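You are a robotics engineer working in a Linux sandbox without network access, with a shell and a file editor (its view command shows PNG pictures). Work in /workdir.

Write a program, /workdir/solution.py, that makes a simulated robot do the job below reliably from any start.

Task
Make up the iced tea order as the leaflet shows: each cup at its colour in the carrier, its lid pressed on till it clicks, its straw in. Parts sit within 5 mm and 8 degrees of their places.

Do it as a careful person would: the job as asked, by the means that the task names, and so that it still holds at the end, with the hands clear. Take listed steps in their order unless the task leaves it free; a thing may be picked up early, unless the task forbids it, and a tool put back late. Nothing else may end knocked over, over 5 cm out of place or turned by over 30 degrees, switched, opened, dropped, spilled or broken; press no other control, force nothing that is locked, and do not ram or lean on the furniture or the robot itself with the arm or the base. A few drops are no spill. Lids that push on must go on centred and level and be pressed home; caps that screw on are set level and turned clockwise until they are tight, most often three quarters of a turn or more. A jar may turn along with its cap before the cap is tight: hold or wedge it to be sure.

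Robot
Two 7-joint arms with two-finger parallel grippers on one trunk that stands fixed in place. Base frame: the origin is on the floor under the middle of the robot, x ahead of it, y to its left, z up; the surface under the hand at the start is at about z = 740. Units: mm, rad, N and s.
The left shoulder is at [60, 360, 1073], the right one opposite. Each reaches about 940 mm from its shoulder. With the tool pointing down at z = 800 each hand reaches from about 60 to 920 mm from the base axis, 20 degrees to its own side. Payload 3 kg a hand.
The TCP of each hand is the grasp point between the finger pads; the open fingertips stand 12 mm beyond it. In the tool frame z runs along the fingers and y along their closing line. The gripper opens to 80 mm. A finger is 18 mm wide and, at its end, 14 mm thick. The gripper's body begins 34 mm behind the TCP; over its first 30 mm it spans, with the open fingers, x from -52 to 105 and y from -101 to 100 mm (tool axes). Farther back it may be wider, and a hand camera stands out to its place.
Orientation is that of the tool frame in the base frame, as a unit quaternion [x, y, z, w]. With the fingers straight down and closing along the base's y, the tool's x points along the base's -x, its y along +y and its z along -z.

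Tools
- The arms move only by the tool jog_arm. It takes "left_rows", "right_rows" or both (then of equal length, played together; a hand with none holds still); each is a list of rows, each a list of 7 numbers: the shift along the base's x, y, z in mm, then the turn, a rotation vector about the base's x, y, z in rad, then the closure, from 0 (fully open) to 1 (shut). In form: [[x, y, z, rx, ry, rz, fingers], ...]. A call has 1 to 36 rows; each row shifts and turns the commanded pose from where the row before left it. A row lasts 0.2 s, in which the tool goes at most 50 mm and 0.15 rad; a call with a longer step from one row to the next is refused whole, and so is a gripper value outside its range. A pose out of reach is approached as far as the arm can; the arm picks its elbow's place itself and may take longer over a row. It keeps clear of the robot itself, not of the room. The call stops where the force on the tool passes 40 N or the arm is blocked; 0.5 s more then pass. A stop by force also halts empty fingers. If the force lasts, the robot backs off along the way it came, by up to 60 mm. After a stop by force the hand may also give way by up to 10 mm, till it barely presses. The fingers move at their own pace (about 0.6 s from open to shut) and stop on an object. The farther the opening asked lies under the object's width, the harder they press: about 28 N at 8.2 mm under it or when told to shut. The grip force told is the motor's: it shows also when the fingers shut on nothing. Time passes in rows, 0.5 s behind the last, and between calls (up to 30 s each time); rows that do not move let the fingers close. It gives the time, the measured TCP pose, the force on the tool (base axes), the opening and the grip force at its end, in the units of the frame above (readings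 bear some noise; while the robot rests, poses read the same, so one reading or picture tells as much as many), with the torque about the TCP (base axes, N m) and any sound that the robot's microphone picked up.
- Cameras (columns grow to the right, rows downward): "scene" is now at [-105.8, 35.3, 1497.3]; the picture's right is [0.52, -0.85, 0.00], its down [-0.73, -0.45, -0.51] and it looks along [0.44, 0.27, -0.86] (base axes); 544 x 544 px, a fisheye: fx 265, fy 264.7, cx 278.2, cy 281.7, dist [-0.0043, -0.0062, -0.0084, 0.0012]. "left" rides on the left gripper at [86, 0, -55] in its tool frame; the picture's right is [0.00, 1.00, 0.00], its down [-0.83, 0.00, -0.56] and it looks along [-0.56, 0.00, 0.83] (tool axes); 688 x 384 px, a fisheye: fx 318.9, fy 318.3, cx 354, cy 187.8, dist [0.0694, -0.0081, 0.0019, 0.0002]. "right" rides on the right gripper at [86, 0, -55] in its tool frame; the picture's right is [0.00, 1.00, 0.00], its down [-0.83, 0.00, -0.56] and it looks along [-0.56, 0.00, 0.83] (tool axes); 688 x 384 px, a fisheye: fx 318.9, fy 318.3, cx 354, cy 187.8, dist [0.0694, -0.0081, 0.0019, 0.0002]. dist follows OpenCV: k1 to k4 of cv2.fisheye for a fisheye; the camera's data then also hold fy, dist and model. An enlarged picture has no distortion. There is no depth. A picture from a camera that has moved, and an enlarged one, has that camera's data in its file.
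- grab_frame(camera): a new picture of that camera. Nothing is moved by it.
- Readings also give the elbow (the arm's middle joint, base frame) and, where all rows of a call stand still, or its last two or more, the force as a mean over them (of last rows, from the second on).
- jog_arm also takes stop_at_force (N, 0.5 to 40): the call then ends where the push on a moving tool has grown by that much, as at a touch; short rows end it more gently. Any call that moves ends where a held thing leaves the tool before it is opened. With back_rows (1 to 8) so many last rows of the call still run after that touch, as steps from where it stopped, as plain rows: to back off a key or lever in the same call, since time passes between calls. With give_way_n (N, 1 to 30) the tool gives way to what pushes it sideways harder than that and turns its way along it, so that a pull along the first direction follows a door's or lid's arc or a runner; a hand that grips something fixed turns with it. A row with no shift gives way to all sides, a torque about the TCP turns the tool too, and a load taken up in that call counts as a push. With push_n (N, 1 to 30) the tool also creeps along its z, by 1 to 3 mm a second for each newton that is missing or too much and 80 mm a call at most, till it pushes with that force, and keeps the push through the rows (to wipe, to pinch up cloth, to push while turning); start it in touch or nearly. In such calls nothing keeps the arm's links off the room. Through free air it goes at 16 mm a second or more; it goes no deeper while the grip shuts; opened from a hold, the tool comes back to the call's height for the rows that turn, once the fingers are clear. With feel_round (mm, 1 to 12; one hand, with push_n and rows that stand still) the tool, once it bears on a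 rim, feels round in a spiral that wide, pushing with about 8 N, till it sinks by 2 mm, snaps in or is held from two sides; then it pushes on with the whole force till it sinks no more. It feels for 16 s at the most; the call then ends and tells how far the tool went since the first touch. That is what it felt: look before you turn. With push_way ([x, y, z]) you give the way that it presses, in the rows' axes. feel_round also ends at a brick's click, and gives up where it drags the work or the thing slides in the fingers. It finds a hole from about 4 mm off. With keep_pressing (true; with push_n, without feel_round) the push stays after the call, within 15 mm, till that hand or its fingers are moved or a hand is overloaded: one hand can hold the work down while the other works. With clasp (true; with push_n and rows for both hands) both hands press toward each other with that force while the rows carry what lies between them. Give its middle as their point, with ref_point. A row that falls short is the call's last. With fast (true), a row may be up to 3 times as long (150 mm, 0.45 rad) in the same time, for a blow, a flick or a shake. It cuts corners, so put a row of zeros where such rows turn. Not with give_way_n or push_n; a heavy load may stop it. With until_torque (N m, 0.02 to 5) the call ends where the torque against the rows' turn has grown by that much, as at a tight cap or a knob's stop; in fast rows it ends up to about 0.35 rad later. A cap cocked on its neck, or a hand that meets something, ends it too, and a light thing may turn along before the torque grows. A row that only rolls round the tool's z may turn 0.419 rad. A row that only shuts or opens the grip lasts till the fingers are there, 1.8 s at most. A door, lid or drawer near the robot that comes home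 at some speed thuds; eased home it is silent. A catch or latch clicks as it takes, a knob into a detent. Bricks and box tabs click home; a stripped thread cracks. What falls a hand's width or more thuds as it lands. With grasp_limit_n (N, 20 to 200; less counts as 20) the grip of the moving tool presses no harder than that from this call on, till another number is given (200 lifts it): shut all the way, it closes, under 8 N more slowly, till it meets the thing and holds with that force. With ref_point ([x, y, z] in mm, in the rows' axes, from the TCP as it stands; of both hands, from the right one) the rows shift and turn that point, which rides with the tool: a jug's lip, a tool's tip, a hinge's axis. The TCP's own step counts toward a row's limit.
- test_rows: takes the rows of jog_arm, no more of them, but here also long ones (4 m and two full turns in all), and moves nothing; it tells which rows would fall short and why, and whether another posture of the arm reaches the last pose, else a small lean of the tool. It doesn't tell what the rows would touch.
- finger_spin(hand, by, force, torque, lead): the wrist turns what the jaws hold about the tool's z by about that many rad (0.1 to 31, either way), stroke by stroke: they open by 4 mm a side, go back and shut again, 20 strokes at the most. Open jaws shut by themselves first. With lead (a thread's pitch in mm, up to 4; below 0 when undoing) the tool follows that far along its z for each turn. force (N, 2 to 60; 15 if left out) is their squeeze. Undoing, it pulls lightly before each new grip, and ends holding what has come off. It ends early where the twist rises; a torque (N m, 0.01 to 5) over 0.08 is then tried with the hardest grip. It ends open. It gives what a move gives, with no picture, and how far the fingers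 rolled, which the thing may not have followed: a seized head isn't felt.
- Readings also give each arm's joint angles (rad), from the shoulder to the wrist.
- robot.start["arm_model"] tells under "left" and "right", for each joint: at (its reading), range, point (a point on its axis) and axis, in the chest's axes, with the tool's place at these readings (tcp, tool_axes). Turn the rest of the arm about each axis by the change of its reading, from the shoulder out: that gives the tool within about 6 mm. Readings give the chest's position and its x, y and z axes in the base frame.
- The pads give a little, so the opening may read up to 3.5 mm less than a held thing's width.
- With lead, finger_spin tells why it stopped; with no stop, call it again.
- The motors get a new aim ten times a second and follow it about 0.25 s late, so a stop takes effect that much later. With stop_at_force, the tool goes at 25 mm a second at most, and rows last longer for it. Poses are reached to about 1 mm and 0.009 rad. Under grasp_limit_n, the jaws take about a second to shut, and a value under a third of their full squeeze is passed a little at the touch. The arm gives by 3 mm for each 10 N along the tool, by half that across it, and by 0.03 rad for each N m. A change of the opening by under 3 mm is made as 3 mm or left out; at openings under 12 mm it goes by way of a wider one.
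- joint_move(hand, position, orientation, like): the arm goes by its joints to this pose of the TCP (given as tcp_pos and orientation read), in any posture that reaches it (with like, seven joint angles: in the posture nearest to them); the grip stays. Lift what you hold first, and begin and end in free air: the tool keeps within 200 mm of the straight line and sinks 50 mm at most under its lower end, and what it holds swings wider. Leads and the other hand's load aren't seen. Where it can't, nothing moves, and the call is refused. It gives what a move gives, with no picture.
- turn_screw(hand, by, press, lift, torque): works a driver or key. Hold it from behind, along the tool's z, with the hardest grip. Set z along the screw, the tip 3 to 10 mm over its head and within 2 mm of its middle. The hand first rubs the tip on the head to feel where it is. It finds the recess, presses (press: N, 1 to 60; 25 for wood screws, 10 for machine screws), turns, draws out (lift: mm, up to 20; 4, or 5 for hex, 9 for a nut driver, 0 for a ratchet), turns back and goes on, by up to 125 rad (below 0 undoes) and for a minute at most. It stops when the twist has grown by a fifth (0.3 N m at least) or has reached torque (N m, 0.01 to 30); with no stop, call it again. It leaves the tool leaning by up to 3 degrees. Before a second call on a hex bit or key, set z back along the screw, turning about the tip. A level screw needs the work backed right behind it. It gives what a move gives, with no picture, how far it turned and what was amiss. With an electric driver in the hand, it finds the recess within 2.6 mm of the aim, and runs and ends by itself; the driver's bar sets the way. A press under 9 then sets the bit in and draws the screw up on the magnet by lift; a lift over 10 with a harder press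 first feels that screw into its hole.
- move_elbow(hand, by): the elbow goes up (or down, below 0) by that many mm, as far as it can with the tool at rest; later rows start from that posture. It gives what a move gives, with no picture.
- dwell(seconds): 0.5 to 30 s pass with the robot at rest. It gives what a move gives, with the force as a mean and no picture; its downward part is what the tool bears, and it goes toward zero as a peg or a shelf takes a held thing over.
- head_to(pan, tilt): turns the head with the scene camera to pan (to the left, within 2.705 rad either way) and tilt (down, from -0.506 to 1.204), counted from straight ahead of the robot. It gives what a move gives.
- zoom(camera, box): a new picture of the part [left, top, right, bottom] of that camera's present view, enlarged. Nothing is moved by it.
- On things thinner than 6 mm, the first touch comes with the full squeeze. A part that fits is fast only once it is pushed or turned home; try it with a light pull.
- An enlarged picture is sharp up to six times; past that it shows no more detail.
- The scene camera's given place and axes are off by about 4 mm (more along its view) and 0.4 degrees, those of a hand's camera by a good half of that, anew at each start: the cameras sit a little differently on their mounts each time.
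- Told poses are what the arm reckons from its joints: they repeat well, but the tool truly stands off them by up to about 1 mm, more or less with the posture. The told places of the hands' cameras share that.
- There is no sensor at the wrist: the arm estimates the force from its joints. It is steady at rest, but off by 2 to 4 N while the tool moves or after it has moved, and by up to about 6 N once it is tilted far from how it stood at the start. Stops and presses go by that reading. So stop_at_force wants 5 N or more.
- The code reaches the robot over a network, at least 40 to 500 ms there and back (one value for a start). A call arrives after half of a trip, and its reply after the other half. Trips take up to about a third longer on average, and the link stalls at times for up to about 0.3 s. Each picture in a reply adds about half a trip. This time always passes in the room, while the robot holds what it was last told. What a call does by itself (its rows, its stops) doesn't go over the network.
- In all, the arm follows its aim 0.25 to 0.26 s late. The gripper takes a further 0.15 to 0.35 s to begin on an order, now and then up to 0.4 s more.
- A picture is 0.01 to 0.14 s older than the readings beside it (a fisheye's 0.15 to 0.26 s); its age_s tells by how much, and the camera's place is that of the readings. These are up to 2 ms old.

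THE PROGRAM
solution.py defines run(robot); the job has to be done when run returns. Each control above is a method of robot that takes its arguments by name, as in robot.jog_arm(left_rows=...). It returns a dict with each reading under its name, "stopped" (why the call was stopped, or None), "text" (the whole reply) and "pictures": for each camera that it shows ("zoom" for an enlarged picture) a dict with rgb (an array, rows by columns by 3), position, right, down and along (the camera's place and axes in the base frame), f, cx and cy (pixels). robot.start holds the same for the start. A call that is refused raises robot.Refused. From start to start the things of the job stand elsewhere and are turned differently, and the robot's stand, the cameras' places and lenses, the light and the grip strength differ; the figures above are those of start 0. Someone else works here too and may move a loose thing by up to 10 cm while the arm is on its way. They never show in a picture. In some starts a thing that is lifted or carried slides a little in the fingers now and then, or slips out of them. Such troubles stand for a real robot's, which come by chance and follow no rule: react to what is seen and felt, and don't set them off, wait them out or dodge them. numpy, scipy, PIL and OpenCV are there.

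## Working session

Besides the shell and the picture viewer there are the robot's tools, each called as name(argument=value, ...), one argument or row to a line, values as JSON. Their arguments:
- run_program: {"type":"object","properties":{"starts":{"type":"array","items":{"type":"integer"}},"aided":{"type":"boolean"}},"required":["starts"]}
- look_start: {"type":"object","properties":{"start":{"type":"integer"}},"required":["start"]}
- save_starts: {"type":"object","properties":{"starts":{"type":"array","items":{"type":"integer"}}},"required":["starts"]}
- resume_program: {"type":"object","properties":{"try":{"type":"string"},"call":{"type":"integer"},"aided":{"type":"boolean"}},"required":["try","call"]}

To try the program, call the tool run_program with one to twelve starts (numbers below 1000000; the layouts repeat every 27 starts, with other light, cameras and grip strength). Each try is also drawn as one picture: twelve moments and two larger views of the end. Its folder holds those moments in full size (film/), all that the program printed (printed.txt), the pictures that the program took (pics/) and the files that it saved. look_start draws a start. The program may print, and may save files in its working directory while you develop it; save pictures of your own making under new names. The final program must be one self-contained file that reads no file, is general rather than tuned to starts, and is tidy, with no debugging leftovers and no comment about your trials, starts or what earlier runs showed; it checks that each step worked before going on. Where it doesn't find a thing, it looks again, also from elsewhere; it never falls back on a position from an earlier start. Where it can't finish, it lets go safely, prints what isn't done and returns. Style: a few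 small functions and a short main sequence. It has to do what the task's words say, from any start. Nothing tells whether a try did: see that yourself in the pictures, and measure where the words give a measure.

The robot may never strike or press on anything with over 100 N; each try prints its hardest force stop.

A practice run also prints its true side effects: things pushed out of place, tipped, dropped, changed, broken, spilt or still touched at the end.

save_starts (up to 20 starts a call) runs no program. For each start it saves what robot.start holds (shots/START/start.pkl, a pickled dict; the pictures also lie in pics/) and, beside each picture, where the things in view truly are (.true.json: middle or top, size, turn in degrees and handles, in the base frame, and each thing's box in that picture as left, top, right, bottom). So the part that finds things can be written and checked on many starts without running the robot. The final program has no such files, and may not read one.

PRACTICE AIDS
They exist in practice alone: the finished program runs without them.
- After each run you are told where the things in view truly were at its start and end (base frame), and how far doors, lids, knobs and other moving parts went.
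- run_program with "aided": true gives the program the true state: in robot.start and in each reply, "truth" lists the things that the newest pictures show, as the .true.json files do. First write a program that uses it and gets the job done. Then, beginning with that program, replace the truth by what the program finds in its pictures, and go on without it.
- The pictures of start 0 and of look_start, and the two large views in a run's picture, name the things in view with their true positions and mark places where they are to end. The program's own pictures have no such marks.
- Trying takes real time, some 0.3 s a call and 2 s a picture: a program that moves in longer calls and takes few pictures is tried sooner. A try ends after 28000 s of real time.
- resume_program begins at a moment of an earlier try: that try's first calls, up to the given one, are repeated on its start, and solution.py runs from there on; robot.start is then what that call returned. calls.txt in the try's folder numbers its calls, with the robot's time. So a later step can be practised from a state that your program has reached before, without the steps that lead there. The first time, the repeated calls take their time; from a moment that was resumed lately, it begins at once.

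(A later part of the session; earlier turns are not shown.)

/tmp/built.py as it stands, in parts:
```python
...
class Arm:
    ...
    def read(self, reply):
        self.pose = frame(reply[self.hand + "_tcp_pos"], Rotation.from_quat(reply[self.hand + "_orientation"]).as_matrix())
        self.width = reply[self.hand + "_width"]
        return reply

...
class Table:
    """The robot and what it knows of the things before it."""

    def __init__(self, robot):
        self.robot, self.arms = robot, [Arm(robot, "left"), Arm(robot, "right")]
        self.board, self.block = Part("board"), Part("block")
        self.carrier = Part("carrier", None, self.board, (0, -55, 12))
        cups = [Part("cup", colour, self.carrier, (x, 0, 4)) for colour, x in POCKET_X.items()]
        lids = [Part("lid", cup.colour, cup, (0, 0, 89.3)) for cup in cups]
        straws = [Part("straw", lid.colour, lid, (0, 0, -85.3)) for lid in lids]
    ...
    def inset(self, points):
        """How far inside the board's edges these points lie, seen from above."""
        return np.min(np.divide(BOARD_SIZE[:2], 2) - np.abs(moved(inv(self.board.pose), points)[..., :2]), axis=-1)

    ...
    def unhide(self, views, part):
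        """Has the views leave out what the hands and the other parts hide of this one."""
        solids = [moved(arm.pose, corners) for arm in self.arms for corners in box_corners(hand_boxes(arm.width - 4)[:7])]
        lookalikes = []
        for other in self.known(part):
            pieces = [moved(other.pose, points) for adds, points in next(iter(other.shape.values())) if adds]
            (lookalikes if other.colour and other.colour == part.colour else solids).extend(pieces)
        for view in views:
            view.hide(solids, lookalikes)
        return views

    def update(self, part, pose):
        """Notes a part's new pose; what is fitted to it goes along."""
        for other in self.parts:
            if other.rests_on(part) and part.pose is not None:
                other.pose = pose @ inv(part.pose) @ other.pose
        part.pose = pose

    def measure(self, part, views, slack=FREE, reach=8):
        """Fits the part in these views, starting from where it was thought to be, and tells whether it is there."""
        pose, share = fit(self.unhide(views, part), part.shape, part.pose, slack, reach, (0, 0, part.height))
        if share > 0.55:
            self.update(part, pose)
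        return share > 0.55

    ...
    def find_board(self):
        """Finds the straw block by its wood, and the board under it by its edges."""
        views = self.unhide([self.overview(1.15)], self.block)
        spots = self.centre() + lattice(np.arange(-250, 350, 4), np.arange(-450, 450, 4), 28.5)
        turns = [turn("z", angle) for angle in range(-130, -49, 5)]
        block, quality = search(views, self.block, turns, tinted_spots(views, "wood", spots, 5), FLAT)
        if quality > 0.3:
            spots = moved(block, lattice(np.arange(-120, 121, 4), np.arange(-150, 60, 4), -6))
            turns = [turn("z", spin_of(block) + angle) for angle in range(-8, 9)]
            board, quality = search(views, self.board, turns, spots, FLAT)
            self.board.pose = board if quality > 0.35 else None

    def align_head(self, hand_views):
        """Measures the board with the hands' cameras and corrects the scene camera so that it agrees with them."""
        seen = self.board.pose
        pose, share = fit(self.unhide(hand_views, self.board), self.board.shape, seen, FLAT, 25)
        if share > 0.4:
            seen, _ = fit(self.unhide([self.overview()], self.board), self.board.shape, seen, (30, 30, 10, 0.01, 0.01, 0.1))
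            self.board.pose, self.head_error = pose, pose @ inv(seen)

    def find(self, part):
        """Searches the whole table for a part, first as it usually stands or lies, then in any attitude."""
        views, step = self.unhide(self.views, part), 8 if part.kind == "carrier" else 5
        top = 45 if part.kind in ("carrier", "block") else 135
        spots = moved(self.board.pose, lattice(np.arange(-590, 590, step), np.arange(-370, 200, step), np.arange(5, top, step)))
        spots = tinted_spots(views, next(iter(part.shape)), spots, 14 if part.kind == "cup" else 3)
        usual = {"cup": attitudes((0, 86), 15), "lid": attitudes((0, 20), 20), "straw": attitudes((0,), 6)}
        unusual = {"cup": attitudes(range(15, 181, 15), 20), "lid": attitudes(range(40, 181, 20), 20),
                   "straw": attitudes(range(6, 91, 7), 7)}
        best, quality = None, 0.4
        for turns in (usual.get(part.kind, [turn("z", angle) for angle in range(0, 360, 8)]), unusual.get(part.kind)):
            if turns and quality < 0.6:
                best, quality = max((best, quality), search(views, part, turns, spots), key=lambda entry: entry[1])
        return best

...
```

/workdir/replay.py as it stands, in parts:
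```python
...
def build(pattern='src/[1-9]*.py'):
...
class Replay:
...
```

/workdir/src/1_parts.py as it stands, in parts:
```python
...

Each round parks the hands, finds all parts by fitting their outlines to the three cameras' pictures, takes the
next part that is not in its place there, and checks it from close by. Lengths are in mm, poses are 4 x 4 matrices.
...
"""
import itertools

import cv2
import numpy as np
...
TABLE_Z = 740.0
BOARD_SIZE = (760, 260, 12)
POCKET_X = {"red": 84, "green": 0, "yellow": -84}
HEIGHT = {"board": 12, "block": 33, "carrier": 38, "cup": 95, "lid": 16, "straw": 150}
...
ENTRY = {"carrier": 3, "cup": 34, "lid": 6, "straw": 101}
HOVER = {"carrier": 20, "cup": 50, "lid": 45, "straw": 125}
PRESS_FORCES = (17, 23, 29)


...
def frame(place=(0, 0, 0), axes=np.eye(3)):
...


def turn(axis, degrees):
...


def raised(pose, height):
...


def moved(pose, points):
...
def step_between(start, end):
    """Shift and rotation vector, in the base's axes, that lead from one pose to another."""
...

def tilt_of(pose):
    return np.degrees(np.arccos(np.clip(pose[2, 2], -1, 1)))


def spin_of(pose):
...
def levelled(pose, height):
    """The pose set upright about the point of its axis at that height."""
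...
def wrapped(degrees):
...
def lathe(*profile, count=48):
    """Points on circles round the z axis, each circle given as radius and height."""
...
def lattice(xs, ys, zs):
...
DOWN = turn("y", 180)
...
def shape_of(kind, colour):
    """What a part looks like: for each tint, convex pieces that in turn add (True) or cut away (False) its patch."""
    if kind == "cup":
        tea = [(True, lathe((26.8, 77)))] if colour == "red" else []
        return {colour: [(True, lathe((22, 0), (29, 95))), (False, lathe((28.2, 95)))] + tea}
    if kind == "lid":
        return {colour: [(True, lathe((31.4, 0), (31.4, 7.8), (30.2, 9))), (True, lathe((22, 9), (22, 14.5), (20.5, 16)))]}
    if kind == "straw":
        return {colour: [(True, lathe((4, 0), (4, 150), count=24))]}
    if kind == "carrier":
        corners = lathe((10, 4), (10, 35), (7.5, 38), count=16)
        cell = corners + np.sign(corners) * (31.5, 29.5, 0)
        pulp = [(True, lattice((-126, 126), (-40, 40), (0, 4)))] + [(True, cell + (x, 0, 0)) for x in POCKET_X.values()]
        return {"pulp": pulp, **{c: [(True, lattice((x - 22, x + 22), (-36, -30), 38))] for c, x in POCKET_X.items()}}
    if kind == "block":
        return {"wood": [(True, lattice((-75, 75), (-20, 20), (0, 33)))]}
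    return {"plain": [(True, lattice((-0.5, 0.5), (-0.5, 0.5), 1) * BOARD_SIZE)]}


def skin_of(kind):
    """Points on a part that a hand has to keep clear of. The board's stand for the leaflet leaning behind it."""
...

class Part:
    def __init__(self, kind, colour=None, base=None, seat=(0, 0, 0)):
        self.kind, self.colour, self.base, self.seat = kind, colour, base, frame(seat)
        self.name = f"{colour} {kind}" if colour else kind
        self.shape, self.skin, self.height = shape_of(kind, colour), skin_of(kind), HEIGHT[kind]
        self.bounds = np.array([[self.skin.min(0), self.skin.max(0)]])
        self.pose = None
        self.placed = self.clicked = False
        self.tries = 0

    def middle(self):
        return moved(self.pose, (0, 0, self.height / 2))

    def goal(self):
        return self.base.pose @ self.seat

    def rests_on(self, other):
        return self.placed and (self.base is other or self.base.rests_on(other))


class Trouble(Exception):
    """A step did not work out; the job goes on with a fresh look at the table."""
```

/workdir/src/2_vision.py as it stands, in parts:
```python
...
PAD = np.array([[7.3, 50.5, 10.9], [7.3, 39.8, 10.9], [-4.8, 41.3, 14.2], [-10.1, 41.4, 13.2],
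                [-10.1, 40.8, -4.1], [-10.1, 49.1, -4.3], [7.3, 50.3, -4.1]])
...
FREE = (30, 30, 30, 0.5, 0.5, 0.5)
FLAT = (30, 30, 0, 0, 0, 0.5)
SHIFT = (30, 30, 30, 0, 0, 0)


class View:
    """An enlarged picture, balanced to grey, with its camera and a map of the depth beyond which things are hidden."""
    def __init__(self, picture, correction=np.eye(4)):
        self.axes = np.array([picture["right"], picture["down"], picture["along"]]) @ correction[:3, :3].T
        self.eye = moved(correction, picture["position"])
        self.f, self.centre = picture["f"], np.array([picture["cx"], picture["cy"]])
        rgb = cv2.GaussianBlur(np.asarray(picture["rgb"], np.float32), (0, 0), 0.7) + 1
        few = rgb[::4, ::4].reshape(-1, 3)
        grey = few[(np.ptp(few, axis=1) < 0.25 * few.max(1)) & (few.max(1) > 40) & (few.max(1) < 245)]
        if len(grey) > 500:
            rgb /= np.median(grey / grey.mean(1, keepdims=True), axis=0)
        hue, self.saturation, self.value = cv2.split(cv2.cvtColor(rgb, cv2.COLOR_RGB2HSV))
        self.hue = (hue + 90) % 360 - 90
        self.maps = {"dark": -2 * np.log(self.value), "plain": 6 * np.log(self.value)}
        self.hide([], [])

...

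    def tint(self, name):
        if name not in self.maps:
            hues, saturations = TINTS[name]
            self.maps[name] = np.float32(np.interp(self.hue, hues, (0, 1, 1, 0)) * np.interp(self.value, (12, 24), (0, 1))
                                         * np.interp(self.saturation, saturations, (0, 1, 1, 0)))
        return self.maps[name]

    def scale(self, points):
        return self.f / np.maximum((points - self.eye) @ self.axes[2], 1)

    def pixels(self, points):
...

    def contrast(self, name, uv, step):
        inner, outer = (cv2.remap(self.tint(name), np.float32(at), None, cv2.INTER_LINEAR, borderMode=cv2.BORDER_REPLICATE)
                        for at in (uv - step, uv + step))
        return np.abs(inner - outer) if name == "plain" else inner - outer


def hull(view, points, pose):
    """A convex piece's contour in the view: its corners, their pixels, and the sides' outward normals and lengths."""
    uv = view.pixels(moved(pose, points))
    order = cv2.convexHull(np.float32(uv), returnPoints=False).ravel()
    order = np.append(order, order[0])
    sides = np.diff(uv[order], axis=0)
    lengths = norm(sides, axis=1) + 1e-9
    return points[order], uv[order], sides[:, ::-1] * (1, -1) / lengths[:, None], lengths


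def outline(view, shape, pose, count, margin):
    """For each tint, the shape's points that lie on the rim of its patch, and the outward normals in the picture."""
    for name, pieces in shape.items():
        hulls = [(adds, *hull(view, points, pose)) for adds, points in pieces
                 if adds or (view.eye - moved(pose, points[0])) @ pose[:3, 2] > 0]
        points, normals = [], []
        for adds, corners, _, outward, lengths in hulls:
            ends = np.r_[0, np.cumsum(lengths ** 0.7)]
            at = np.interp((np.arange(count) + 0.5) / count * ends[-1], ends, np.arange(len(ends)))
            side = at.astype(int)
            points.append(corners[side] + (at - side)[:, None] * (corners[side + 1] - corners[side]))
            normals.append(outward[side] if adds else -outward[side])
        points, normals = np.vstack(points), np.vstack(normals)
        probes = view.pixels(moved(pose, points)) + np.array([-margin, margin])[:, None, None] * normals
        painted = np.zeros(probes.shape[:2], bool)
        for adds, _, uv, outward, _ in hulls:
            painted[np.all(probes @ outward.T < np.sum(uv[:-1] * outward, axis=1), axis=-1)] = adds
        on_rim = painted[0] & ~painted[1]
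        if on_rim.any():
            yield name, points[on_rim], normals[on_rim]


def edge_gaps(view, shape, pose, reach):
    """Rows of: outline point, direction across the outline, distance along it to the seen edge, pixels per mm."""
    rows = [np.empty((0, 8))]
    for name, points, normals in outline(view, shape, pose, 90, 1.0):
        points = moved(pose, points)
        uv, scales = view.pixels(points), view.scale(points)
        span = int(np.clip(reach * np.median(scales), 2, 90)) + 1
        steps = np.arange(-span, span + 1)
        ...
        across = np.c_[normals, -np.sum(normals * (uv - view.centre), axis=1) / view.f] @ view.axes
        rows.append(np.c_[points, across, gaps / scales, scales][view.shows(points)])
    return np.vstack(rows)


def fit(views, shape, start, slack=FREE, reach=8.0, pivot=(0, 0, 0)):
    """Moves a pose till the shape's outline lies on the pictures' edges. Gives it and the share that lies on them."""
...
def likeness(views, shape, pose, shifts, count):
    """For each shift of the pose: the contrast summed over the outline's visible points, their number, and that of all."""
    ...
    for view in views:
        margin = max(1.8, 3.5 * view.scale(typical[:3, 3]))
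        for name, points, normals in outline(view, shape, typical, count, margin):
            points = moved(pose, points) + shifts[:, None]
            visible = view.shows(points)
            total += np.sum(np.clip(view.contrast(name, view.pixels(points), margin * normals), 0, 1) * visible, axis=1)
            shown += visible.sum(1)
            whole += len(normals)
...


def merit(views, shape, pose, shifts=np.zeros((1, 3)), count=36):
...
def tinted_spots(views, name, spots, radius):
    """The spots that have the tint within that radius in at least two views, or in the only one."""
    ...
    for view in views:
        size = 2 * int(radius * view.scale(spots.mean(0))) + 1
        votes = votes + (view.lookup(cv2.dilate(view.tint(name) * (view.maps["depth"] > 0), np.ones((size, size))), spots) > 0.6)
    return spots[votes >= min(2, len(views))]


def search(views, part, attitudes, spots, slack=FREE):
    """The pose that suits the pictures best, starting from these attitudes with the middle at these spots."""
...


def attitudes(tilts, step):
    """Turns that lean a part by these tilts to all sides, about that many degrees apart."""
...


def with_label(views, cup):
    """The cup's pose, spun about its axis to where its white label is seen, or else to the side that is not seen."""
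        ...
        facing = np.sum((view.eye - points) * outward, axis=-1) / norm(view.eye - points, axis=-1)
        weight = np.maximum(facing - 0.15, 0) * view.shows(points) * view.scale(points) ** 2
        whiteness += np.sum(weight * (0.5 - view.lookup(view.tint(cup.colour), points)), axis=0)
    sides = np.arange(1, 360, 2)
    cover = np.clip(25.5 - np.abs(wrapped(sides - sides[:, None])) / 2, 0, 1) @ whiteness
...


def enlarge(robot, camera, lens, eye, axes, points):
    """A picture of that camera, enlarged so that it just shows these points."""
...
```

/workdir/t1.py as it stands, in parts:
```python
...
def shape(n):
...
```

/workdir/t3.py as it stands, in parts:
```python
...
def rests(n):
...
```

```bash
cd /workdir && cp -r src old/src_v0 && python3 - <<'EOF'
import re
def sub(path,a,b,cnt=1):
    s=open(path).read(); assert a in s,(path,a); open(path,'w').write(s.replace(a,b,cnt))
p='src/1_parts.py'
sub(p,'import itertools\n','import itertools\nfrom collections import namedtuple\n')
sub(p,'HOVER = {"carrier": 20, "cup": 50, "lid": 45, "straw": 125}\nPRESS_FORCES = (17, 23, 29)\n',
 'HOVER = {"carrier": 20, "cup": 50, "lid": 66, "straw": 125}\n# A part that seems to lean by fewer degrees than this is taken to be level.\nLEVEL = {"block": 180, "carrier": 1.5, "cup": 1.5, "lid": 4, "straw": 0}\nPRESS_FORCES = (17, 23, 29)\nMAX_TRIES = 9\n')
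sub(p,'def tilt_of(pose):','''def apart(one, other):
    """The distance and the angle in degrees between two poses."""
    step = step_between(one, other)
    return np.array([norm(step[:3]), np.degrees(norm(step[3:]))])


def tilt_of(pose):''')
sub(p,'''    if kind == "straw":
        return {colour: [(True, lathe((4, 0)''','''    if kind == "lid on cup":
        return {colour: [(True, lathe((22, -89.3), (28.6, 0)))] + shape_of("lid", colour)[colour]}
    if kind == "straw":
        return {colour: [(True, lathe((4, 0)''')
s=open(p).read()
i=s.index('class Part:'); j=s.index('class Trouble')
s=s[:i]+'''class Part:
    """A thing on the table, with the part that takes it and its seat there."""

    def __init__(self, kind, colour=None, base=None, seat=(0, 0, 0)):
        self.kind, self.colour, self.base, self.seat = kind, colour, base, frame(seat)
        self.name = f"{colour} {kind}" if colour else kind
        self.shape, self.skin, self.height = shape_of(kind, colour), skin_of(kind), HEIGHT[kind]
        self.bounds = np.array([[self.skin.min(0), self.skin.max(0)]])
        self.pose, self.tries = None, 0
        self.placed = self.closed = False

    def middle(self):
        return moved(self.pose, (0, 0, self.height / 2))

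    def rests_on(self, other):
        return self.placed and (self.base is other or self.base.rests_on(other))


'''+s[j:]
open(p,'w').write(s)

p='src/2_vision.py'
s=open(p).read()
s=s.replace('''FLAT = (30, 30, 0, 0, 0, 0.5)
SHIFT = (30, 30, 30, 0, 0, 0)
''','''UPRIGHT = (30, 30, 30, 0, 0, 0.5)
FLAT = (30, 30, 0, 0, 0, 0.5)
SHIFT = (8, 8, 8, 0, 0, 0)
THREADED = (0.5, 0.5, 10, 0.2, 0.2, 0)
''')
i=s.index('        self.hide([], [])'); j=s.index('    def tint(self')
s=s[:i]+'''        slopes = (np.dstack(np.indices(hue.shape)[::-1]) - self.centre) / self.f
        self.rays = np.float32(slopes @ self.axes[:2] + self.axes[2])
        self.hide([])

    def hide(self, solids):
        """Leaves out what lies behind these convex solids, and also what lies before those that look alike."""
        depth = self.maps["depth"] = np.zeros_like(self.value)
        depth[4:-4, 4:-4] = 1e5
        for pose, points, alike in solids:
            eye = moved(inv(pose), self.eye)
            gap = np.clip(eye, points.min(0), points.max(0)) - eye
            uv, ahead = self.project(moved(pose, points))
            if gap.any() and np.sum(ahead > 5) > 2:
                polygon, mask = cv2.convexHull(np.int32(uv[ahead > 5].round())), np.zeros(depth.shape, np.uint8)
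                inside = cv2.polylines(cv2.fillConvexPoly(mask, polygon, 1), [polygon], True, 1, 5).view(bool)
                entry = np.max(gap[:, None] / (pose[:3, :3].T @ self.rays[inside].T + 1e-9), axis=0)
                depth[inside] = 0 if alike else np.minimum(depth[inside], entry)

'''+s[j:]
i=s.index('    def scale(self'); j=s.index('    def contrast(self')
s=s[:i]+'''    def project(self, points):
        """The points' pixels and depths."""
        x, y, depth = np.tensordot(self.axes, points - self.eye, (1, -1))
        depth = np.maximum(depth, 1)
        return np.stack([self.f * x / depth + self.centre[0], self.f * y / depth + self.centre[1]], axis=-1), depth

    def lookup(self, layer, uv):
        uv = np.clip(uv + 0.5, 0, len(layer) - 1).astype(int)
        return layer[uv[..., 1], uv[..., 0]]

    def shows(self, uv, depth):
        return depth < self.lookup(self.maps["depth"], uv)

'''+s[j:]
s=s.replace('uv = view.pixels(moved(pose, points))\n    order','uv, _ = view.project(moved(pose, points))\n    order')
s=s.replace('probes = view.pixels(moved(pose, points)) +','probes = view.project(moved(pose, points))[0] +')
s=s.replace('''        uv, scales = view.pixels(points), view.scale(points)
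''','''        uv, depth = view.project(points)
        scales = view.f / depth
''')
s=s.replace('[view.shows(points)])','[view.shows(uv, depth)])')
s=s.replace('3.5 * view.scale(typical[:3, 3]))','3.5 * view.f / view.project(typical[:3, 3])[1])')
s=s.replace('''            points = moved(pose, points) + shifts[:, None]
            visible = view.shows(points)
            total += np.sum(np.clip(view.contrast(name, view.pixels(points), margin * normals), 0, 1) * visible, axis=1)
''','''            uv, depth = view.project(moved(pose, points) + shifts[:, None])
            visible = view.shows(uv, depth)
            total += np.sum(np.clip(view.contrast(name, uv, margin * normals), 0, 1) * visible, axis=1)
''')
s=s.replace('''        size = 2 * int(radius * view.scale(spots.mean(0))) + 1
        votes = votes + (view.lookup(cv2.dilate(view.tint(name) * (view.maps["depth"] > 0), np.ones((size, size))), spots) > 0.6)
''','''        uv, depth = view.project(spots)
        size = 2 * int(radius * view.f / depth.mean()) + 1
        votes = votes + (view.lookup(cv2.dilate(view.tint(name) * (view.maps["depth"] > 0), np.ones((size, size))), uv) > 0.6)
''')
i=s.index('def search('); j=s.index('def attitudes(')
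s=s[:i]+'''def search(views, part, turns, spots, slack=FREE, rise=np.inf):
    """The pose that suits the pictures best, starting from these turns with the middle at these spots, and its merit.

    The part's lowest point is taken to be at most rise above the table.
    """
    middle, found = np.array([0, 0, part.height / 2]), []
    cells = (spots[:, :2] - spots[:, :2].min(0, initial=1e4)) // 160 @ (1, 100)
    for attitude, cell in itertools.product(turns, np.unique(cells)):
        pose = attitude @ frame(-middle)
        lowest = spots[:, 2] + moved(pose, part.skin)[:, 2].min() - TABLE_Z
        shifts = spots[(cells == cell) & (lowest > -7) & (lowest < rise)]
        if len(shifts):
            shifts = shifts[np.argsort(-merit(views, part.shape, pose, shifts, 10))[:12]]
            merits = merit(views, part.shape, pose, shifts)
            found.append((merits.max(), frame(shifts[merits.argmax()]) @ pose))
    found.sort(key=lambda entry: -entry[0])
    poses = [fit(views, part.shape, pose, slack, 7, middle)[0] for _, pose in found[:4]]
    return max(((pose, merit(views, part.shape, pose)[0]) for pose in poses), key=lambda entry: entry[1], default=(None, 0))


'''+s[j:]
s=s.replace('''        weight = np.maximum(facing - 0.15, 0) * view.shows(points) * view.scale(points) ** 2
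        whiteness += np.sum(weight * (0.5 - view.lookup(view.tint(cup.colour), points)), axis=0)
''','''        uv, depth = view.project(points)
        weight = np.maximum(facing - 0.15, 0) * view.shows(uv, depth) * view.f / depth
        whiteness += np.sum(weight * (0.5 - view.lookup(view.tint(cup.colour), uv)), axis=0)
''')
open(p,'w').write(s)
EOF
cat > src/3_arm.py <<'EOF'
# Arms

REACH = 706
CAMERA = frame((86, 0, -55), np.transpose([[0, 1, 0], [-0.827, 0, -0.562], [-0.562, 0, 0.827]]))


def hand_boxes(opening):
    """Low and high corners, in the tool frame, of the fingers' three sections, the body, its two boxes and its neck."""
    y = opening / 2
    finger = [((-9, y, -4), (9, y + 14, 12)), ((-10, y + 5, -15), (10, y + 21, -4)), ((-11, y + 4, -32), (11, y + 27, -15))]
    fingers = [np.sort(np.multiply(section, (1, side, 1)), axis=0) for section in finger for side in (1, -1)]
    return np.array(fingers + [((-24, -104, -155), (24, 104, -33)), ((-54, -22, -85), (-24, 22, -40)),
                               ((45, -18, -92), (114, 18, -44)), ((-50, -50, -290), (50, 50, -100))])


def box_corners(boxes):
    return np.where(lattice((0, 1), (0, 1), (0, 1)), boxes[:, 1:], boxes[:, :1])


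class Arm:
    """One arm with its gripper, its camera and the part that it holds."""

    def __init__(self, robot, hand):
        self.robot, self.hand, self.side = robot, hand, 1 if hand == "left" else -1
        self.shoulder = np.add(robot.start["chest position"], (60, 360 * self.side, 0))
        self.opening, self.camera_error, self.load, self.heard_click = 80.0, None, None, False
        self.pose = self.width = None
        self.read(robot.start)

    def read(self, reply):
        before, held, load = self.pose, self.width, self.load
        self.pose = frame(reply[self.hand + "_tcp_pos"], Rotation.from_quat(reply[self.hand + "_orientation"]).as_matrix())
        self.width = reply[self.hand + "_width"]
        self.heard_click |= any(sound in reply["text"].partition("heard")[2] for sound in ("snap", "click"))
        if load:
            load.pose = self.pose @ inv(before) @ load.pose
            if self.width < max(held - 5, 3):
                self.load = None
                raise Trouble("it slipped out of the fingers")
        return reply

    def rows(self, poses, stride, twist=0.13):
        rows = []
        for start, end in zip([self.pose] + poses, poses):
            step = step_between(start, end)
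            count = 1 + int(max(norm(step[:3]) / stride, norm(step[3:]) / twist))
            rows += [(step / count).tolist() + [1 - self.opening / 80]] * count
        return rows

    def move(self, poses, stride=36, **options):
        """Goes through the poses, in steps of at most stride per row, and tells why it was stopped, if it was."""
        rows = self.rows(poses + poses[-1:], stride)
        for first in range(0, len(rows), 36):
            reply = self.read(self.robot.jog_arm(**{self.hand + "_rows": rows[first:first + 36]}, **options))
            if reply["stopped"]:
                break
        return reply["stopped"]

    def settle(self, pose):
        for _ in range(3):
            if self.move([pose], 15) or norm(step_between(self.pose, pose) * (1, 1, 0.3, 100, 100, 0)) < 0.8:
                break

    def feel(self, pose):
        """Goes slowly toward the pose until something is touched, and gives how far short of it the hand stopped."""
        self.move([pose], 4, stop_at_force=6)
        return apart(self.pose, pose)[0]

    def press(self, direction):
        """Presses along the direction, harder each time, until a click is heard."""
        for force in PRESS_FORCES:
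            self.move([self.pose] * 6, push_n=force, push_way=direction.tolist())
            if self.heard_click:
                break
        return self.heard_click

    def grip(self, opening):
        self.opening, self.load = min(opening, 80), None
        self.move([self.pose], grasp_limit_n=22)

    def can_follow(self, poses):
        try:
            return "short" not in self.robot.test_rows(**{self.hand + "_rows": self.rows(poses, 1000, 1.5)})["text"]
        except self.robot.Refused:
            return False

    def bearing(self, place):
        return np.degrees(np.arctan2(place[1] - self.shoulder[1], place[0] - self.shoulder[0]))

    def heading(self, pose):
        """The tool's turn about the vertical, counted within the range of the wrist."""
        middle = self.bearing(pose[:3, 3]) - 45 * self.side
        return middle + wrapped(spin_of(pose @ DOWN) - middle)

    def wrist(self, pose):
        neck, axis = moved(pose, (0, 0, -207)), pose[:3, 2]
        inward = (self.shoulder - neck) * (1, 1, 0)
        inward -= inward @ axis * axis
        return neck + 88 * inward / (norm(inward) + 1e-9)

    def strain(self, pose, lift):
        """How awkward it is to reach this pose and that far above it; infinite where it is out of reach."""
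        twist, lean = self.heading(pose) - self.bearing(pose[:3, 3]), 180 - tilt_of(pose)
        stretch = norm(self.wrist(pose) - self.shoulder + [(0, 0, 0), (0, 0, lift)], axis=1).max()
        if stretch > REACH or abs(twist + 45 * self.side) > 150 or lean > 63:
            return np.inf
        return 0.3 * max(0, stretch - 670) + 8 * (twist / 100) ** 2 + 0.6 * lean + lean ** 2 / 100

    def route(self, start, end, height, count=5):
        """Poses that lead up to at least that height, across, turning the way that the wrist allows, and down."""
        places = [np.maximum(pose[:3, 3], (-np.inf, -np.inf, height)) for pose in (start, end)]
        headings = self.heading(start), self.heading(end)
        leans = [step_between(DOWN, turn("z", -heading) @ pose)[3:] for heading, pose in zip(headings, (start, end))]
        return [frame(place) @ turn("z", heading) @ frame(axes=Rotation.from_rotvec(lean).as_matrix()) @ DOWN
                for place, heading, lean in zip(*(np.linspace(*ends, count) for ends in (places, headings, leans)))] + [end]

    def look(self, points):
        camera = self.pose @ CAMERA
        picture = enlarge(self.robot, self.hand, self.robot.start["pictures"][self.hand], camera[:3, 3], camera[:3, :3].T, points)
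        return View(picture) if self.camera_error is None else View(picture, frame(-self.pose[:3, :3] @ self.camera_error))

    def watch(self, points):
        """Turns on the spot toward these points and looks at them."""
        x, y, _ = points.mean(0) - self.pose[:3, 3]
        self.move([frame(self.pose[:3, 3]) @ turn("z", np.degrees(np.arctan2(y, max(x, 30)))) @ turn("y", 166)])
        return self.look(points)

    def calibrate(self):
        """Finds how the camera sits on its mount from where it sees the open fingers' pads."""
        if self.camera_error is None and self.opening == 80:
            view = self.look(moved(self.pose, lattice(0, (-62, 62), 8)))
            pose, share = fit([view], {"dark": [(True, PAD), (True, PAD * (1, -1, 1))]}, self.pose, SHIFT, 6)
            if share > 0.7:
                self.camera_error = moved(inv(self.pose), pose[:3, 3])


EOF
cat > src/4_table.py <<'EOF'
# The table

# Where the hands wait and look from: ahead of and beside the board's middle, height, turn inward.
LOOKOUTS = ((-190, 330, 1110, 25), (-60, 300, 1120, 65), (-280, 220, 1100, 0))


class Table:
    """The robot and what it knows of the things before it."""

    def __init__(self, robot):
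        self.robot, self.arms = robot, [Arm(robot, "left"), Arm(robot, "right")]
        self.board, self.block = Part("board"), Part("block")
        self.carrier = Part("carrier", None, self.board, (0, -55, 12))
        cups = [Part("cup", colour, self.carrier, (x, 0, 4)) for colour, x in POCKET_X.items()]
        lids = [Part("lid", cup.colour, cup, (0, 0, 89.3)) for cup in cups]
        straws = [Part("straw", lid.colour, lid, (0, 0, -85.3)) for lid in lids]
        self.steps = [[self.carrier], cups, lids, straws]
        self.parts = [self.carrier] + cups + lids + straws
        self.head, self.head_error, self.views = None, np.eye(4), []

    def known(self, without=None):
        return [part for part in [self.block] + self.parts if part.pose is not None and part is not without]

    def obstacles(self, without=None):
        return np.vstack([moved(part.pose, part.skin) for part in [self.board] + self.known(without)])

    def inset(self, points):
        """How far inside the board's edges these points lie, seen from above."""
        return np.min(np.divide(BOARD_SIZE[:2], 2) - np.abs(moved(inv(self.board.pose), points)[..., :2]), axis=-1)

    def floor(self, points):
        return TABLE_Z + BOARD_SIZE[2] * (self.inset(points) > -3)

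    def centre(self):
        if self.board.pose is not None:
            return self.board.pose[:3, 3]
        return np.array([680, np.mean([self.robot.start[arm.hand + "_tcp_pos"][1] for arm in self.arms]), TABLE_Z])

    def unhide(self, views, part):
        """Has the views leave out what the hands and the other parts hide of this one."""
        solids = [(arm.pose, corners, False) for arm in self.arms for corners in box_corners(hand_boxes(arm.width - 4))]
        solids += [(other.pose, points, bool(part.colour) and other.colour == part.colour) for other in self.known(part)
                   for adds, points in next(iter(other.shape.values())) if adds and not other.closed]
        for view in views:
            view.hide(solids)
        return views

    def update(self, part, pose):
        """Notes a part's new pose; what is fitted to it goes along."""
        for other in self.parts:
            if other.rests_on(part):
                other.pose = pose @ inv(part.pose) @ other.pose
        part.pose = pose

    def measure(self, part, views, slack=FREE, pivot=1.0):
        """Fits the part in these views, starting from where it was thought to be, and tells whether it is there."""
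        views, height = self.unhide(views, part), pivot * part.height
        pose, share = fit(views, part.shape, part.pose, slack, 8, (0, 0, height))
        if tilt_of(pose) < LEVEL[part.kind]:
            pose, share = fit(views, part.shape, levelled(pose, height), UPRIGHT, 2, (0, 0, height))
        if share > 0.6:
            self.update(part, pose)
        return share > 0.6

    def align(self, view, part):
        """Shifts a view's camera so that it sees the part where it is known to be; tells whether it sees it."""
        pose, share = fit(self.unhide([view], part), part.shape, part.pose, SHIFT, 10)
        view.eye += part.pose[:3, 3] - pose[:3, 3]
        return share > 0.5

    def agrees(self, part):
        """Whether the last survey's pictures do not speak against the part's pose."""
        total, shown, _ = likeness(self.unhide(self.views, part), part.shape, part.pose, np.zeros((1, 3)), 36)
        return shown[0] < 12 or total[0] > 0.5 * shown[0]

    def park(self, arm, lookout=LOOKOUTS[0]):
        ahead, beside, height, inward = lookout
        pose = frame(np.r_[self.centre()[:2] + (ahead, beside * arm.side), height]) @ turn("z", -inward * arm.side) @ turn("y", 166)
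        if arm.pose[2, 3] < 1000:
            arm.move([raised(arm.pose, 1000 - arm.pose[2, 3])])
        arm.opening = 0 if arm.load else 80
        if any(apart(arm.pose, pose) > (20, 4)) or arm.width < arm.opening - 3:
            arm.move(arm.route(arm.pose, pose, 0)[1:-1], 48)

    def gaze(self, points):
        if self.head is None:
            self.robot.head_to(pan=float(np.arctan2(self.centre()[1], self.centre()[0] + 150)), tilt=0.8)
            self.robot.dwell(seconds=0.5)
            self.head = self.robot.grab_frame(camera="scene")["pictures"]["scene"]
        axes = [self.head["right"], self.head["down"], self.head["along"]]
        return View(enlarge(self.robot, "scene", self.head, self.head["position"], axes, points), self.head_error)

    def overview(self, wide=1.0):
        return self.gaze(self.centre() + wide * lattice((-200, 200), (-520, 520), 0))

    def find_board(self):
        """Finds the straw block by its wood, and the board under it by its edges."""
        views = self.unhide([self.overview(1.15)], self.block)
        spots = self.centre() + lattice(np.arange(-250, 350, 4), np.arange(-450, 450, 4), 28.5)
        turns = [turn("z", angle) for angle in range(-130, -49, 5)]
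        block, quality = search(views, self.block, turns, tinted_spots(views, "wood", spots, 5), FLAT)
        if quality > 0.3:
            spots = moved(block, lattice(np.arange(-120, 121, 4), np.arange(-150, 60, 4), -6))
            turns = [turn("z", spin_of(block) + angle) for angle in range(-8, 9)]
            board, quality = search(views, self.board, turns, spots, FLAT)
            self.board.pose = board if quality > 0.35 else None

    def align_head(self, hand_views):
        """Measures the board with the hands' cameras and corrects the scene camera so that it agrees with them."""
        seen = self.board.pose
        pose, share = fit(self.unhide(hand_views, self.board), self.board.shape, seen, FLAT, 25)
        if share > 0.4:
            seen, _ = fit(self.unhide([self.overview()], self.board), self.board.shape, seen, (30, 30, 10, 0.01, 0.01, 0.1))
            self.board.pose, self.head_error = pose, pose @ inv(seen)

    def find(self, part):
        """Searches the whole table for a part, first as it usually stands or lies, then in any attitude."""
        views, step = self.unhide(self.views, part), 8 if part is self.carrier else 5
        spots = moved(self.board.pose, lattice(np.arange(-590, 590, step), np.arange(-370, 200, step), np.arange(5, 150, step)))
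        spots = tinted_spots(views, next(iter(part.shape)), spots, 14 if part.kind in ("cup", "carrier") else 3)
        best = None, 0.4
        for turns, rise in guesses(part.kind):
            best = max(best, search(views, part, turns, spots, FLAT if part is self.block else FREE, rise), key=lambda entry: entry[1])
            if best[1] > 0.6:
                break
        return best[0]

    def track(self, part):
        """Keeps the part's pose where the pictures agree with it; else searches for the part."""
        if part.pose is None or not self.agrees(part):
            pose = self.find(part)
            if pose is not None:
                self.update(part, levelled(pose, part.height / 2) if tilt_of(pose) < 2 * LEVEL[part.kind] else pose)
                part.placed = any(other.rests_on(part) for other in self.parts)
                if part.kind == "cup":
                    part.pose = with_label(self.views, part)
            elif not any(other.rests_on(part) for other in self.parts):
                part.pose, part.placed = None, False

    def survey(self):
        """Parks the hands and brings the loose things' poses up to date, looking from elsewhere while one is missing."""
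        for lookout in LOOKOUTS:
            if self.board.pose is None:
                for arm in self.arms:
                    self.park(arm, lookout)
                self.find_board()
                if self.board.pose is None:
                    continue
            for arm in self.arms:
                self.park(arm, lookout)
                arm.calibrate()
            hand_views = [arm.look(moved(arm.pose @ CAMERA, lattice((-100, 100), (-60, 20), 100))) for arm in self.arms]
            if not self.views:
                self.align_head(hand_views)
            self.views = hand_views + [self.overview()]
            for part in [self.block, self.carrier] + [part for part in self.parts[1:] if not part.placed]:
                if all(arm.load is not part for arm in self.arms):
                    self.track(part)
            if all(part.pose is not None for part in self.parts):
                return

    def inspect(self, arm, anchor, other=None):
        """Measures the anchor from close by and gives up to two views of it and the other part that agree on it."""
        points = np.vstack([moved(part.pose, box_corners(part.bounds + [[-15], [15]])[0]) for part in (anchor, other or anchor)])
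        views = []
        for look in (arm.look, self.arms[arm is self.arms[0]].watch, self.gaze):
            view = look(points)
            if self.align(view, anchor) if views else self.measure(anchor, [view]):
                views.append(view)
            if len(views) == 2:
                break
        return views


EOF
cat > src/5_plan.py <<'EOF'
# Planning

# The part's pose, the tool's pose in the part's frame, the width held and the opening to come with.
Grip = namedtuple("Grip", "part tool width opening")
# What takes a part, the part's pose in that one's frame, the height at which they meet, and how unwelcome it is.
Seat = namedtuple("Seat", "base pose entry cost")
# The least and the comfortable clearance of each box of hand_boxes, and last of the wrist.
NEEDED = np.array([0.2, 0.2, 1, 1, 2, 2, 4, 4, 4, 5, 5])
WANTED = np.array([8, 8, 10, 10, 12, 12, 25, 25, 25, 30, 30])
APPROACH = 70


def distances(pose, boxes, points):
    """How near the points come to each of the boxes, which are given in the pose's frame."""
    local = moved(inv(pose), points[norm(points - pose[:3, 3], axis=1) < 330]).T
    outside = np.maximum(np.maximum(boxes[:, 0, :, None] - local, local - boxes[:, 1, :, None]), 0)
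    return norm(outside, axis=1).min(1, initial=200)


def clearances(table, pose, boxes, obstacles):
    corners = moved(pose, box_corners(boxes))
    return np.minimum(distances(pose, boxes, obstacles), np.min(corners[..., 2] - table.floor(corners), axis=1))


def hand_clearances(table, arm, pose, opening, obstacles):
    wrist = arm.wrist(pose)
    room = min(norm(obstacles - wrist, axis=1).min(), wrist[2] - table.floor(wrist)) - 75
    return np.append(clearances(table, pose, hand_boxes(opening), obstacles), room)


def fingertip(down, depth):
    """The point of the pads that lies that far above the fingers' lowest edge; down is given in the tool frame."""
    x = np.clip(20 * down[0], -5, 5)
    return np.array([x, 0, 12 - (depth - 9 * abs(down[0]) + x * down[0]) / max(down[2], 0.5)])


def grips(part):
    """Ways to take a part: the carrier by a wall, a cup under its rim, a lid by its boss, a straw near an end."""
    round_about = range(0, 360, 15)
    holds, pitches = {
        "carrier": ([((0, y, 31), (0, 180), 16, 36) for y in (-31, 31)] + [((x, 0, 31), (90, 270), 36, 55) for x in (-42, 42)],
                    range(-20, 21, 10)),
        "cup": ([((0, 0, 80), round_about, 56, 76)], range(-72, 73, 8)),
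        "lid": ([((0, 0, 12), round_about, 43, 58)], range(-30, 31, 5)),
        "straw": ([((0, 0, 137), round_about, 7.5, 28)], range(-60, 61, 6)),
    }[part.kind]
    poses = [part.pose] + [part.pose @ frame((0, 0, part.height)) @ DOWN] * (part.kind == "straw")
    for pose, (point, sides, width, opening), pitch in itertools.product(poses, holds, pitches):
        uphill = 0 if part.kind == "carrier" else np.degrees(np.arctan2(pose[2, 1], pose[2, 0]))
        for side in sides:
            tool, pinch = frame(point) @ turn("z", uphill + side) @ turn("y", 180 - pitch), np.array([0, 0, 4])
            if part.kind == "lid":
                pinch = fingertip(-tool[2, :3], 2.3)
            elif part.kind == "straw" and moved(pose, point)[2] < TABLE_Z + 30:
                pinch = fingertip(-(pose @ tool)[2, :3], 3.2)
            yield Grip(pose, tool @ frame(-pinch), width, opening)


def spare_seats(table, part):
    """Free places to stand a part: the block's empty holes for a straw, else on the board or in front of it."""
    obstacles = table.obstacles(part)
    if part.kind == "straw":
        holes = [frame((x, 0, 5)) for x in (-50, 0, 50) if table.block.pose is not None]
        return [Seat(table.block, hole, 28, 0) for hole in holes
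                if distances(raised(table.block.pose @ hole, 50), part.bounds, obstacles)[0] > 12]
    seats = []
    for x, y, z in np.vstack([lattice(range(-240, 241, 20), range(-85, -24, 15), 12), lattice(range(-240, 241, 40), (-190, -240), 0)]):
        room = distances(table.board.pose @ frame((x, y, z)), part.bounds, obstacles)[0]
        if room > 10:
            seats.append(Seat(table.board, frame((x, y, z)), 3, np.hypot(x, y + 55) / 8 + max(0, 50 - room) + 40 * (z == 0)))
    return sorted(seats, key=lambda seat: seat.cost)[:24:4]


def spun(part, seats):
    """The seats with the part turned all ways about its axis; labels should face the front."""
    labelled = part.kind in ("carrier", "cup")
    return [seat._replace(pose=seat.pose @ turn("z", angle), cost=seat.cost + labelled * (150 * (angle != 0) + abs(angle)))
            for seat in seats for angle in range(-180, 180, 15)]


def backed(pose):
    """The tool drawn back from a grip: upward, but in the plane between the fingers."""
    up = (0, 0, 1) - pose[2, 1] * pose[:3, 1]
    return frame(APPROACH * up / norm(up)) @ pose


def waiting(part, seat, tool):
    """The tool's pose over a seat for the last look: so far aside that like colours do not overlap in its picture."""
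    pose = raised(seat.base.pose @ seat.pose @ tool, HOVER[part.kind])
    away = -(pose[:3, :3] @ CAMERA[:3, 3]) * (1, 1, 0)
    return frame(30 * away / max(norm(away), 30)) @ pose if seat.base.colour else pose


def clear_route(table, arm, start, end, load=None, tool=None):
    """The lowest route between two poses of the tool on which the hand and its load keep clear of everything."""
    obstacles, opening = table.obstacles(load), 60 if load else 80
    for height in np.arange(start[2, 3] + 20 if load else 950, 1150, 10):
        if all(hand_clearances(table, arm, pose, opening, obstacles).min() > 15
               and (not load or clearances(table, pose @ inv(tool), load.bounds, obstacles)[0] > 18)
               for pose in arm.route(start, end, height, 24)[:-1]):
            break
    return arm.route(start, end, height)


def ranked(table, part, holds, seats):
    """The ways to bring a part to a seat that are in reach and touch nothing, as arm, grip and seat, easiest first."""
    obstacles, efforts, ways = table.obstacles(part), {}, []

    def effort(arm, pose, opening):
        key = (arm, opening, *pose[:3].round(2).flat)
        if key not in efforts:
            efforts[key] = arm.strain(pose, max(APPROACH, HOVER[part.kind]))
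            if efforts[key] < np.inf:
                room = hand_clearances(table, arm, pose, opening, obstacles)
                efforts[key] += np.inf if any(room < NEEDED) else 30 * np.sum(np.maximum(1 - room / WANTED, 0) ** 2)
        return efforts[key]

    for arm, grip in holds:
        taking = 0 if arm.load else effort(arm, grip.part @ grip.tool, grip.opening)
        if taking < np.inf:
            ways += [(taking + seat.cost + effort(arm, seat.base.pose @ seat.pose @ grip.tool, grip.width + 12), arm, grip, seat)
                     for seat in seats]
    return [way[1:] for way in sorted(ways, key=lambda way: way[0]) if way[0] < np.inf]


def plan(table, part, holds, aside=False):
    """The arm, grip and seat for a part: its own seat if that can be done, else a spare one to take it from anew."""
    own = [] if aside or part is table.carrier else [Seat(part.base, part.seat, ENTRY[part.kind], 0)]
    for seats in (own, None):
        ways = ranked(table, part, holds, spun(part, spare_seats(table, part) if seats is None else seats))
        for arm, grip, seat in (ways[rank ** 2] for rank in range(16) if rank ** 2 < len(ways)):
            taking, setting = grip.part @ grip.tool, seat.base.pose @ seat.pose @ grip.tool
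            coming = [] if arm.load else clear_route(table, arm, arm.pose, backed(taking)) + [taking]
            if arm.can_follow(coming + clear_route(table, arm, taking, waiting(part, seat, grip.tool), part, grip.tool) + [setting]):
                return arm, grip, seat
    raise Trouble("no arm can bring it to its place")


EOF
cat > src/6_job.py <<'EOF'
# The job

def travel(table, arm, pose):
    tool = arm.load and inv(arm.load.pose) @ arm.pose
    stopped = arm.move(clear_route(table, arm, arm.pose, pose, arm.load, tool), 28 if arm.load else 40)
    if any(apart(arm.pose, pose) > (10, 4)):
        raise Trouble(f"the arm did not get there ({stopped or 'out of reach'})")


def pick(table, part):
    """Takes the part, after a last look from right above it, and gives the arm that holds it."""
    arm, grip, _ = plan(table, part, list(itertools.product(table.arms, grips(part))))
    table.park(table.arms[arm is table.arms[0]])
    part.pose, arm.opening = grip.part, grip.opening
    travel(table, arm, backed(part.pose @ grip.tool))
    views = table.inspect(arm, part)
    if not views or not table.measure(part, views):
        part.pose = None
        raise Trouble("it is not where it was")
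    target = part.pose @ grip.tool
    if any(apart(target, grip.part @ grip.tool) > (8, 6)):
        raise Trouble("it lies otherwise than it seemed")
    arm.settle(frame(0.5 * step_between(target, backed(target))[:3]) @ target)
    if arm.feel(target) > 3.5:
        raise Trouble("the fingers met something")
    arm.grip(0)
    if abs(arm.width - grip.width) > 4.5:
        raise Trouble("the fingers did not close on it")
    arm.load = part
    return arm


def aim(table, arm, part, seat):
    """Sees the held part and its seat in the same pictures; gives the tool's pose that would join them, or None."""
    views = table.inspect(arm, part if seat.base is table.board else seat.base, part)
    if not views:
        table.survey()
        return None
    swings = [arm.pose @ turn("y", angle) @ inv(arm.pose) @ part.pose for angle in sorted(range(-60, 61, 2), key=abs)]
    if not table.measure(part, views):
        expected, part.pose = part.pose, max(swings, key=lambda pose: merit(views, part.shape, pose)[0])
        if not table.measure(part, views):
            part.pose = expected
    if part.kind == "cup":
        part.pose = with_label(views, part)
    return seat.base.pose @ seat.pose @ inv(part.pose) @ arm.pose


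def lower(arm, part, seat, target):
    """Lowers the held part into its seat, pressing a lid until it clicks; if it does not go home, lifts it again."""
    up, closing = seat.base.pose[:3, 2], seat.base.kind == "cup"
    arm.heard_click = False
    arm.settle(frame((seat.entry + 12) * up) @ target)
    home = arm.feel(frame(-up) @ target) < (6 if closing else 4) and (not closing or arm.press(-up))
    if not home:
        arm.move([frame(HOVER[part.kind] * up) @ target], 15)
    elif closing:
        seat.base.closed, part.shape = True, shape_of("lid on cup", part.colour)
    return home


def let_go(table, arm):
    """Opens the fingers and draws them back; a part still held in the air is first lowered until it rests."""
    if arm.load:
        lowest = moved(arm.load.pose, arm.load.skin)
        arm.load = None
        arm.feel(raised(arm.pose, np.max(table.floor(lowest) - lowest[:, 2])))
    if arm.opening == 0:
        arm.grip(max(arm.width + 12, 28))
        arm.move([backed(arm.pose)], 15)


def deliver(table, arm, part):
    """Brings the held part to its seat, or after several failures to a spare one, and gives the seat."""
    for attempt in range(8):
        tool = inv(part.pose) @ arm.pose
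        aside = attempt > 5 or part.base.pose is None
        _, _, seat = plan(table, part, [(arm, Grip(part.pose, tool, arm.width, 0))], aside)
        travel(table, arm, waiting(part, seat, tool))
        target = aim(table, arm, part, seat)
        if target is not None and all(apart(target, seat.base.pose @ seat.pose @ tool) < (15, 6)) and lower(arm, part, seat, target):
            arm.load = None
            let_go(table, arm)
            return seat
    raise Trouble("it does not go into its place")


def stands_well(table):
    """Whether the carrier stands flat and whole on the board or the table, with its labels to the front."""
    pose, inset = inv(table.board.pose) @ table.carrier.pose, table.inset(moved(table.carrier.pose, table.carrier.skin))
    return (tilt_of(pose) < 2 and (inset.min() > -5 or inset.max() < 0) and abs(spin_of(pose)) < 10
            and abs(pose[0, 3]) < 250 and -250 < pose[1, 3] < -15)


def confirm(table, arm, part):
    """Looks at a part that should be in its place, and notes whether it is."""
    views = table.inspect(arm, table.carrier, part)
    if part is table.carrier or not views:
        part.placed = bool(views) and stands_well(table)
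        return
    if part.kind == "straw":
        seen = table.measure(part.base, views) and table.measure(part, views, THREADED, 0.63)
    else:
        seen = table.measure(part, views)
    error = inv(part.base.pose @ part.seat) @ (with_label(views, part) if part.kind == "cup" else part.pose)
    middle = np.array([0, 0, part.height / 2])
    part.placed = seen and norm(moved(error, middle) - middle) < 4.5 and tilt_of(error) < 7
    if part.kind == "cup":
        part.pose = part.base.pose @ part.seat @ error
        part.placed &= abs(spin_of(error)) < 5 or part.tries > 4
    elif part.kind == "lid":
        part.placed = part.base.closed


def next_part(table):
    """Looks over the table and gives the part whose turn it is, or None."""
    table.survey()
    if table.carrier.pose is None:
        return None
    table.carrier.placed |= stands_well(table) or table.carrier.tries >= MAX_TRIES
    for step in table.steps:
        ready = [part for part in step if not part.placed and part.pose is not None and part.tries < MAX_TRIES
                 and (part.base.placed or part is table.carrier)]
        if ready:
            return min(ready, key=lambda part: part.tries // 3)
    return None


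def run(robot):
    table = Table(robot)
    while part := next_part(table):
        part.tries += 1
        try:
            arm = pick(table, part)
            if deliver(table, arm, part).base is part.base:
                confirm(table, arm, part)
        except (Trouble, robot.Refused) as trouble:
            print(f"{part.name}: {trouble}")
            for arm in table.arms:
                let_go(table, arm)
    missing = [part.name for part in table.parts if not part.placed]
    print("Not done: " + ", ".join(missing) if missing else "The order is made up.")
EOF
python3 - <<'EOF'
p='/workdir/src/2_vision.py'
s=open(p).read()
s=s.replace('def with_label(','''def guesses(kind):
    """Turns to search a part in, with how high above the table it may rest: the likely ones first."""
    if kind == "cup":
        return [(attitudes((0, 86, 180), 15), 22), (attitudes(range(0, 181, 15), 20), 60)]
    if kind == "lid":
        return [(attitudes((0, 20, 160, 180), 20), 120), (attitudes(range(40, 141, 20), 20), 120)]
    if kind == "straw":
        return [(attitudes((0, 90), 4), 22), (attitudes(range(0, 91, 6), 6), 130)]
    return [([turn("z", angle) for angle in range(0, 360 if kind == "carrier" else 180, 8)], 18)]


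def with_label(''')
open(p,'w').write(s)
EOF
for f in src/1_parts.py src/2_vision.py; do tail -c 20 $f | xxd | tail -1; done
cat > t5.py <<'EOF'
from replay import *
import time
S=build()
st,log=pickle.load(open('runs/011_start21/log.pkl','rb'))
R=Replay('runs/011_start21/log.pkl'); R.log=[l for i,l in enumerate(log) if i not in (0,2,8,10)]
t=S.Table(R)
f=t.find
def find(p):
    t0=time.process_time(); r=f(p); print(p.name,round(time.process_time()-t0,1), S.merit(t.views,p.shape,r).round(2)); return r
t.find=find
t0=time.process_time(); t.survey(); print(time.process_time()-t0)
for p in [t.board,t.block]+t.parts: print(p.name,None if p.pose is None else (p.middle().round(1).tolist(),round(S.tilt_of(p.pose)),round(S.spin_of(p.pose))), t.agrees(p))
S.Arm.can_follow=lambda s,p:True
import itertools
for p in t.parts[:1]:
    t0=time.process_time()
    arm,grip,seat=S.plan(t,p,list(itertools.product(t.arms,S.grips(p))))
    print(p.name,time.process_time()-t0,arm.hand,grip.tool.round(1),seat.pose.round(1))
EOF
python3 t5.py
```

```text
bash: xxd: command not found
bash: xxd: command not found
Traceback (most recent call last):
  File "/workdir/t5.py", line 11, in <module>
    t0=time.process_time(); t.survey(); print(time.process_time()-t0)
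                            ~~~~~~~~^^
  File "/tmp/built.py", line 681, in survey
    arm.calibrate()
    ~~~~~~~~~~~~~^^
  File "/tmp/built.py", line 525, in calibrate
    view = self.look(moved(self.pose, lattice(0, (-62, 62), 8)))
  File "/tmp/built.py", line 513, in look
    picture = enlarge(self.robot, self.hand, self.robot.start["pictures"][self.hand], camera[:3, 3], camera[:3, :3].T, points)
  File "/tmp/built.py", line 392, in enlarge
    return robot.zoom(camera=camera, box=[int(c) for c in corners])["pictures"]["zoom"]
           ~~~~~~~~~~^^^^^^^^^^^^^^^^^^^^^^^^^^^^^^^^^^^^^^^^^^^^^^
  File "/workdir/replay.py", line 15, in f
    assert m==n,(s.i,m,n)
           ^^^^
AssertionError: (8, 'jog_arm', 'zoom')
```

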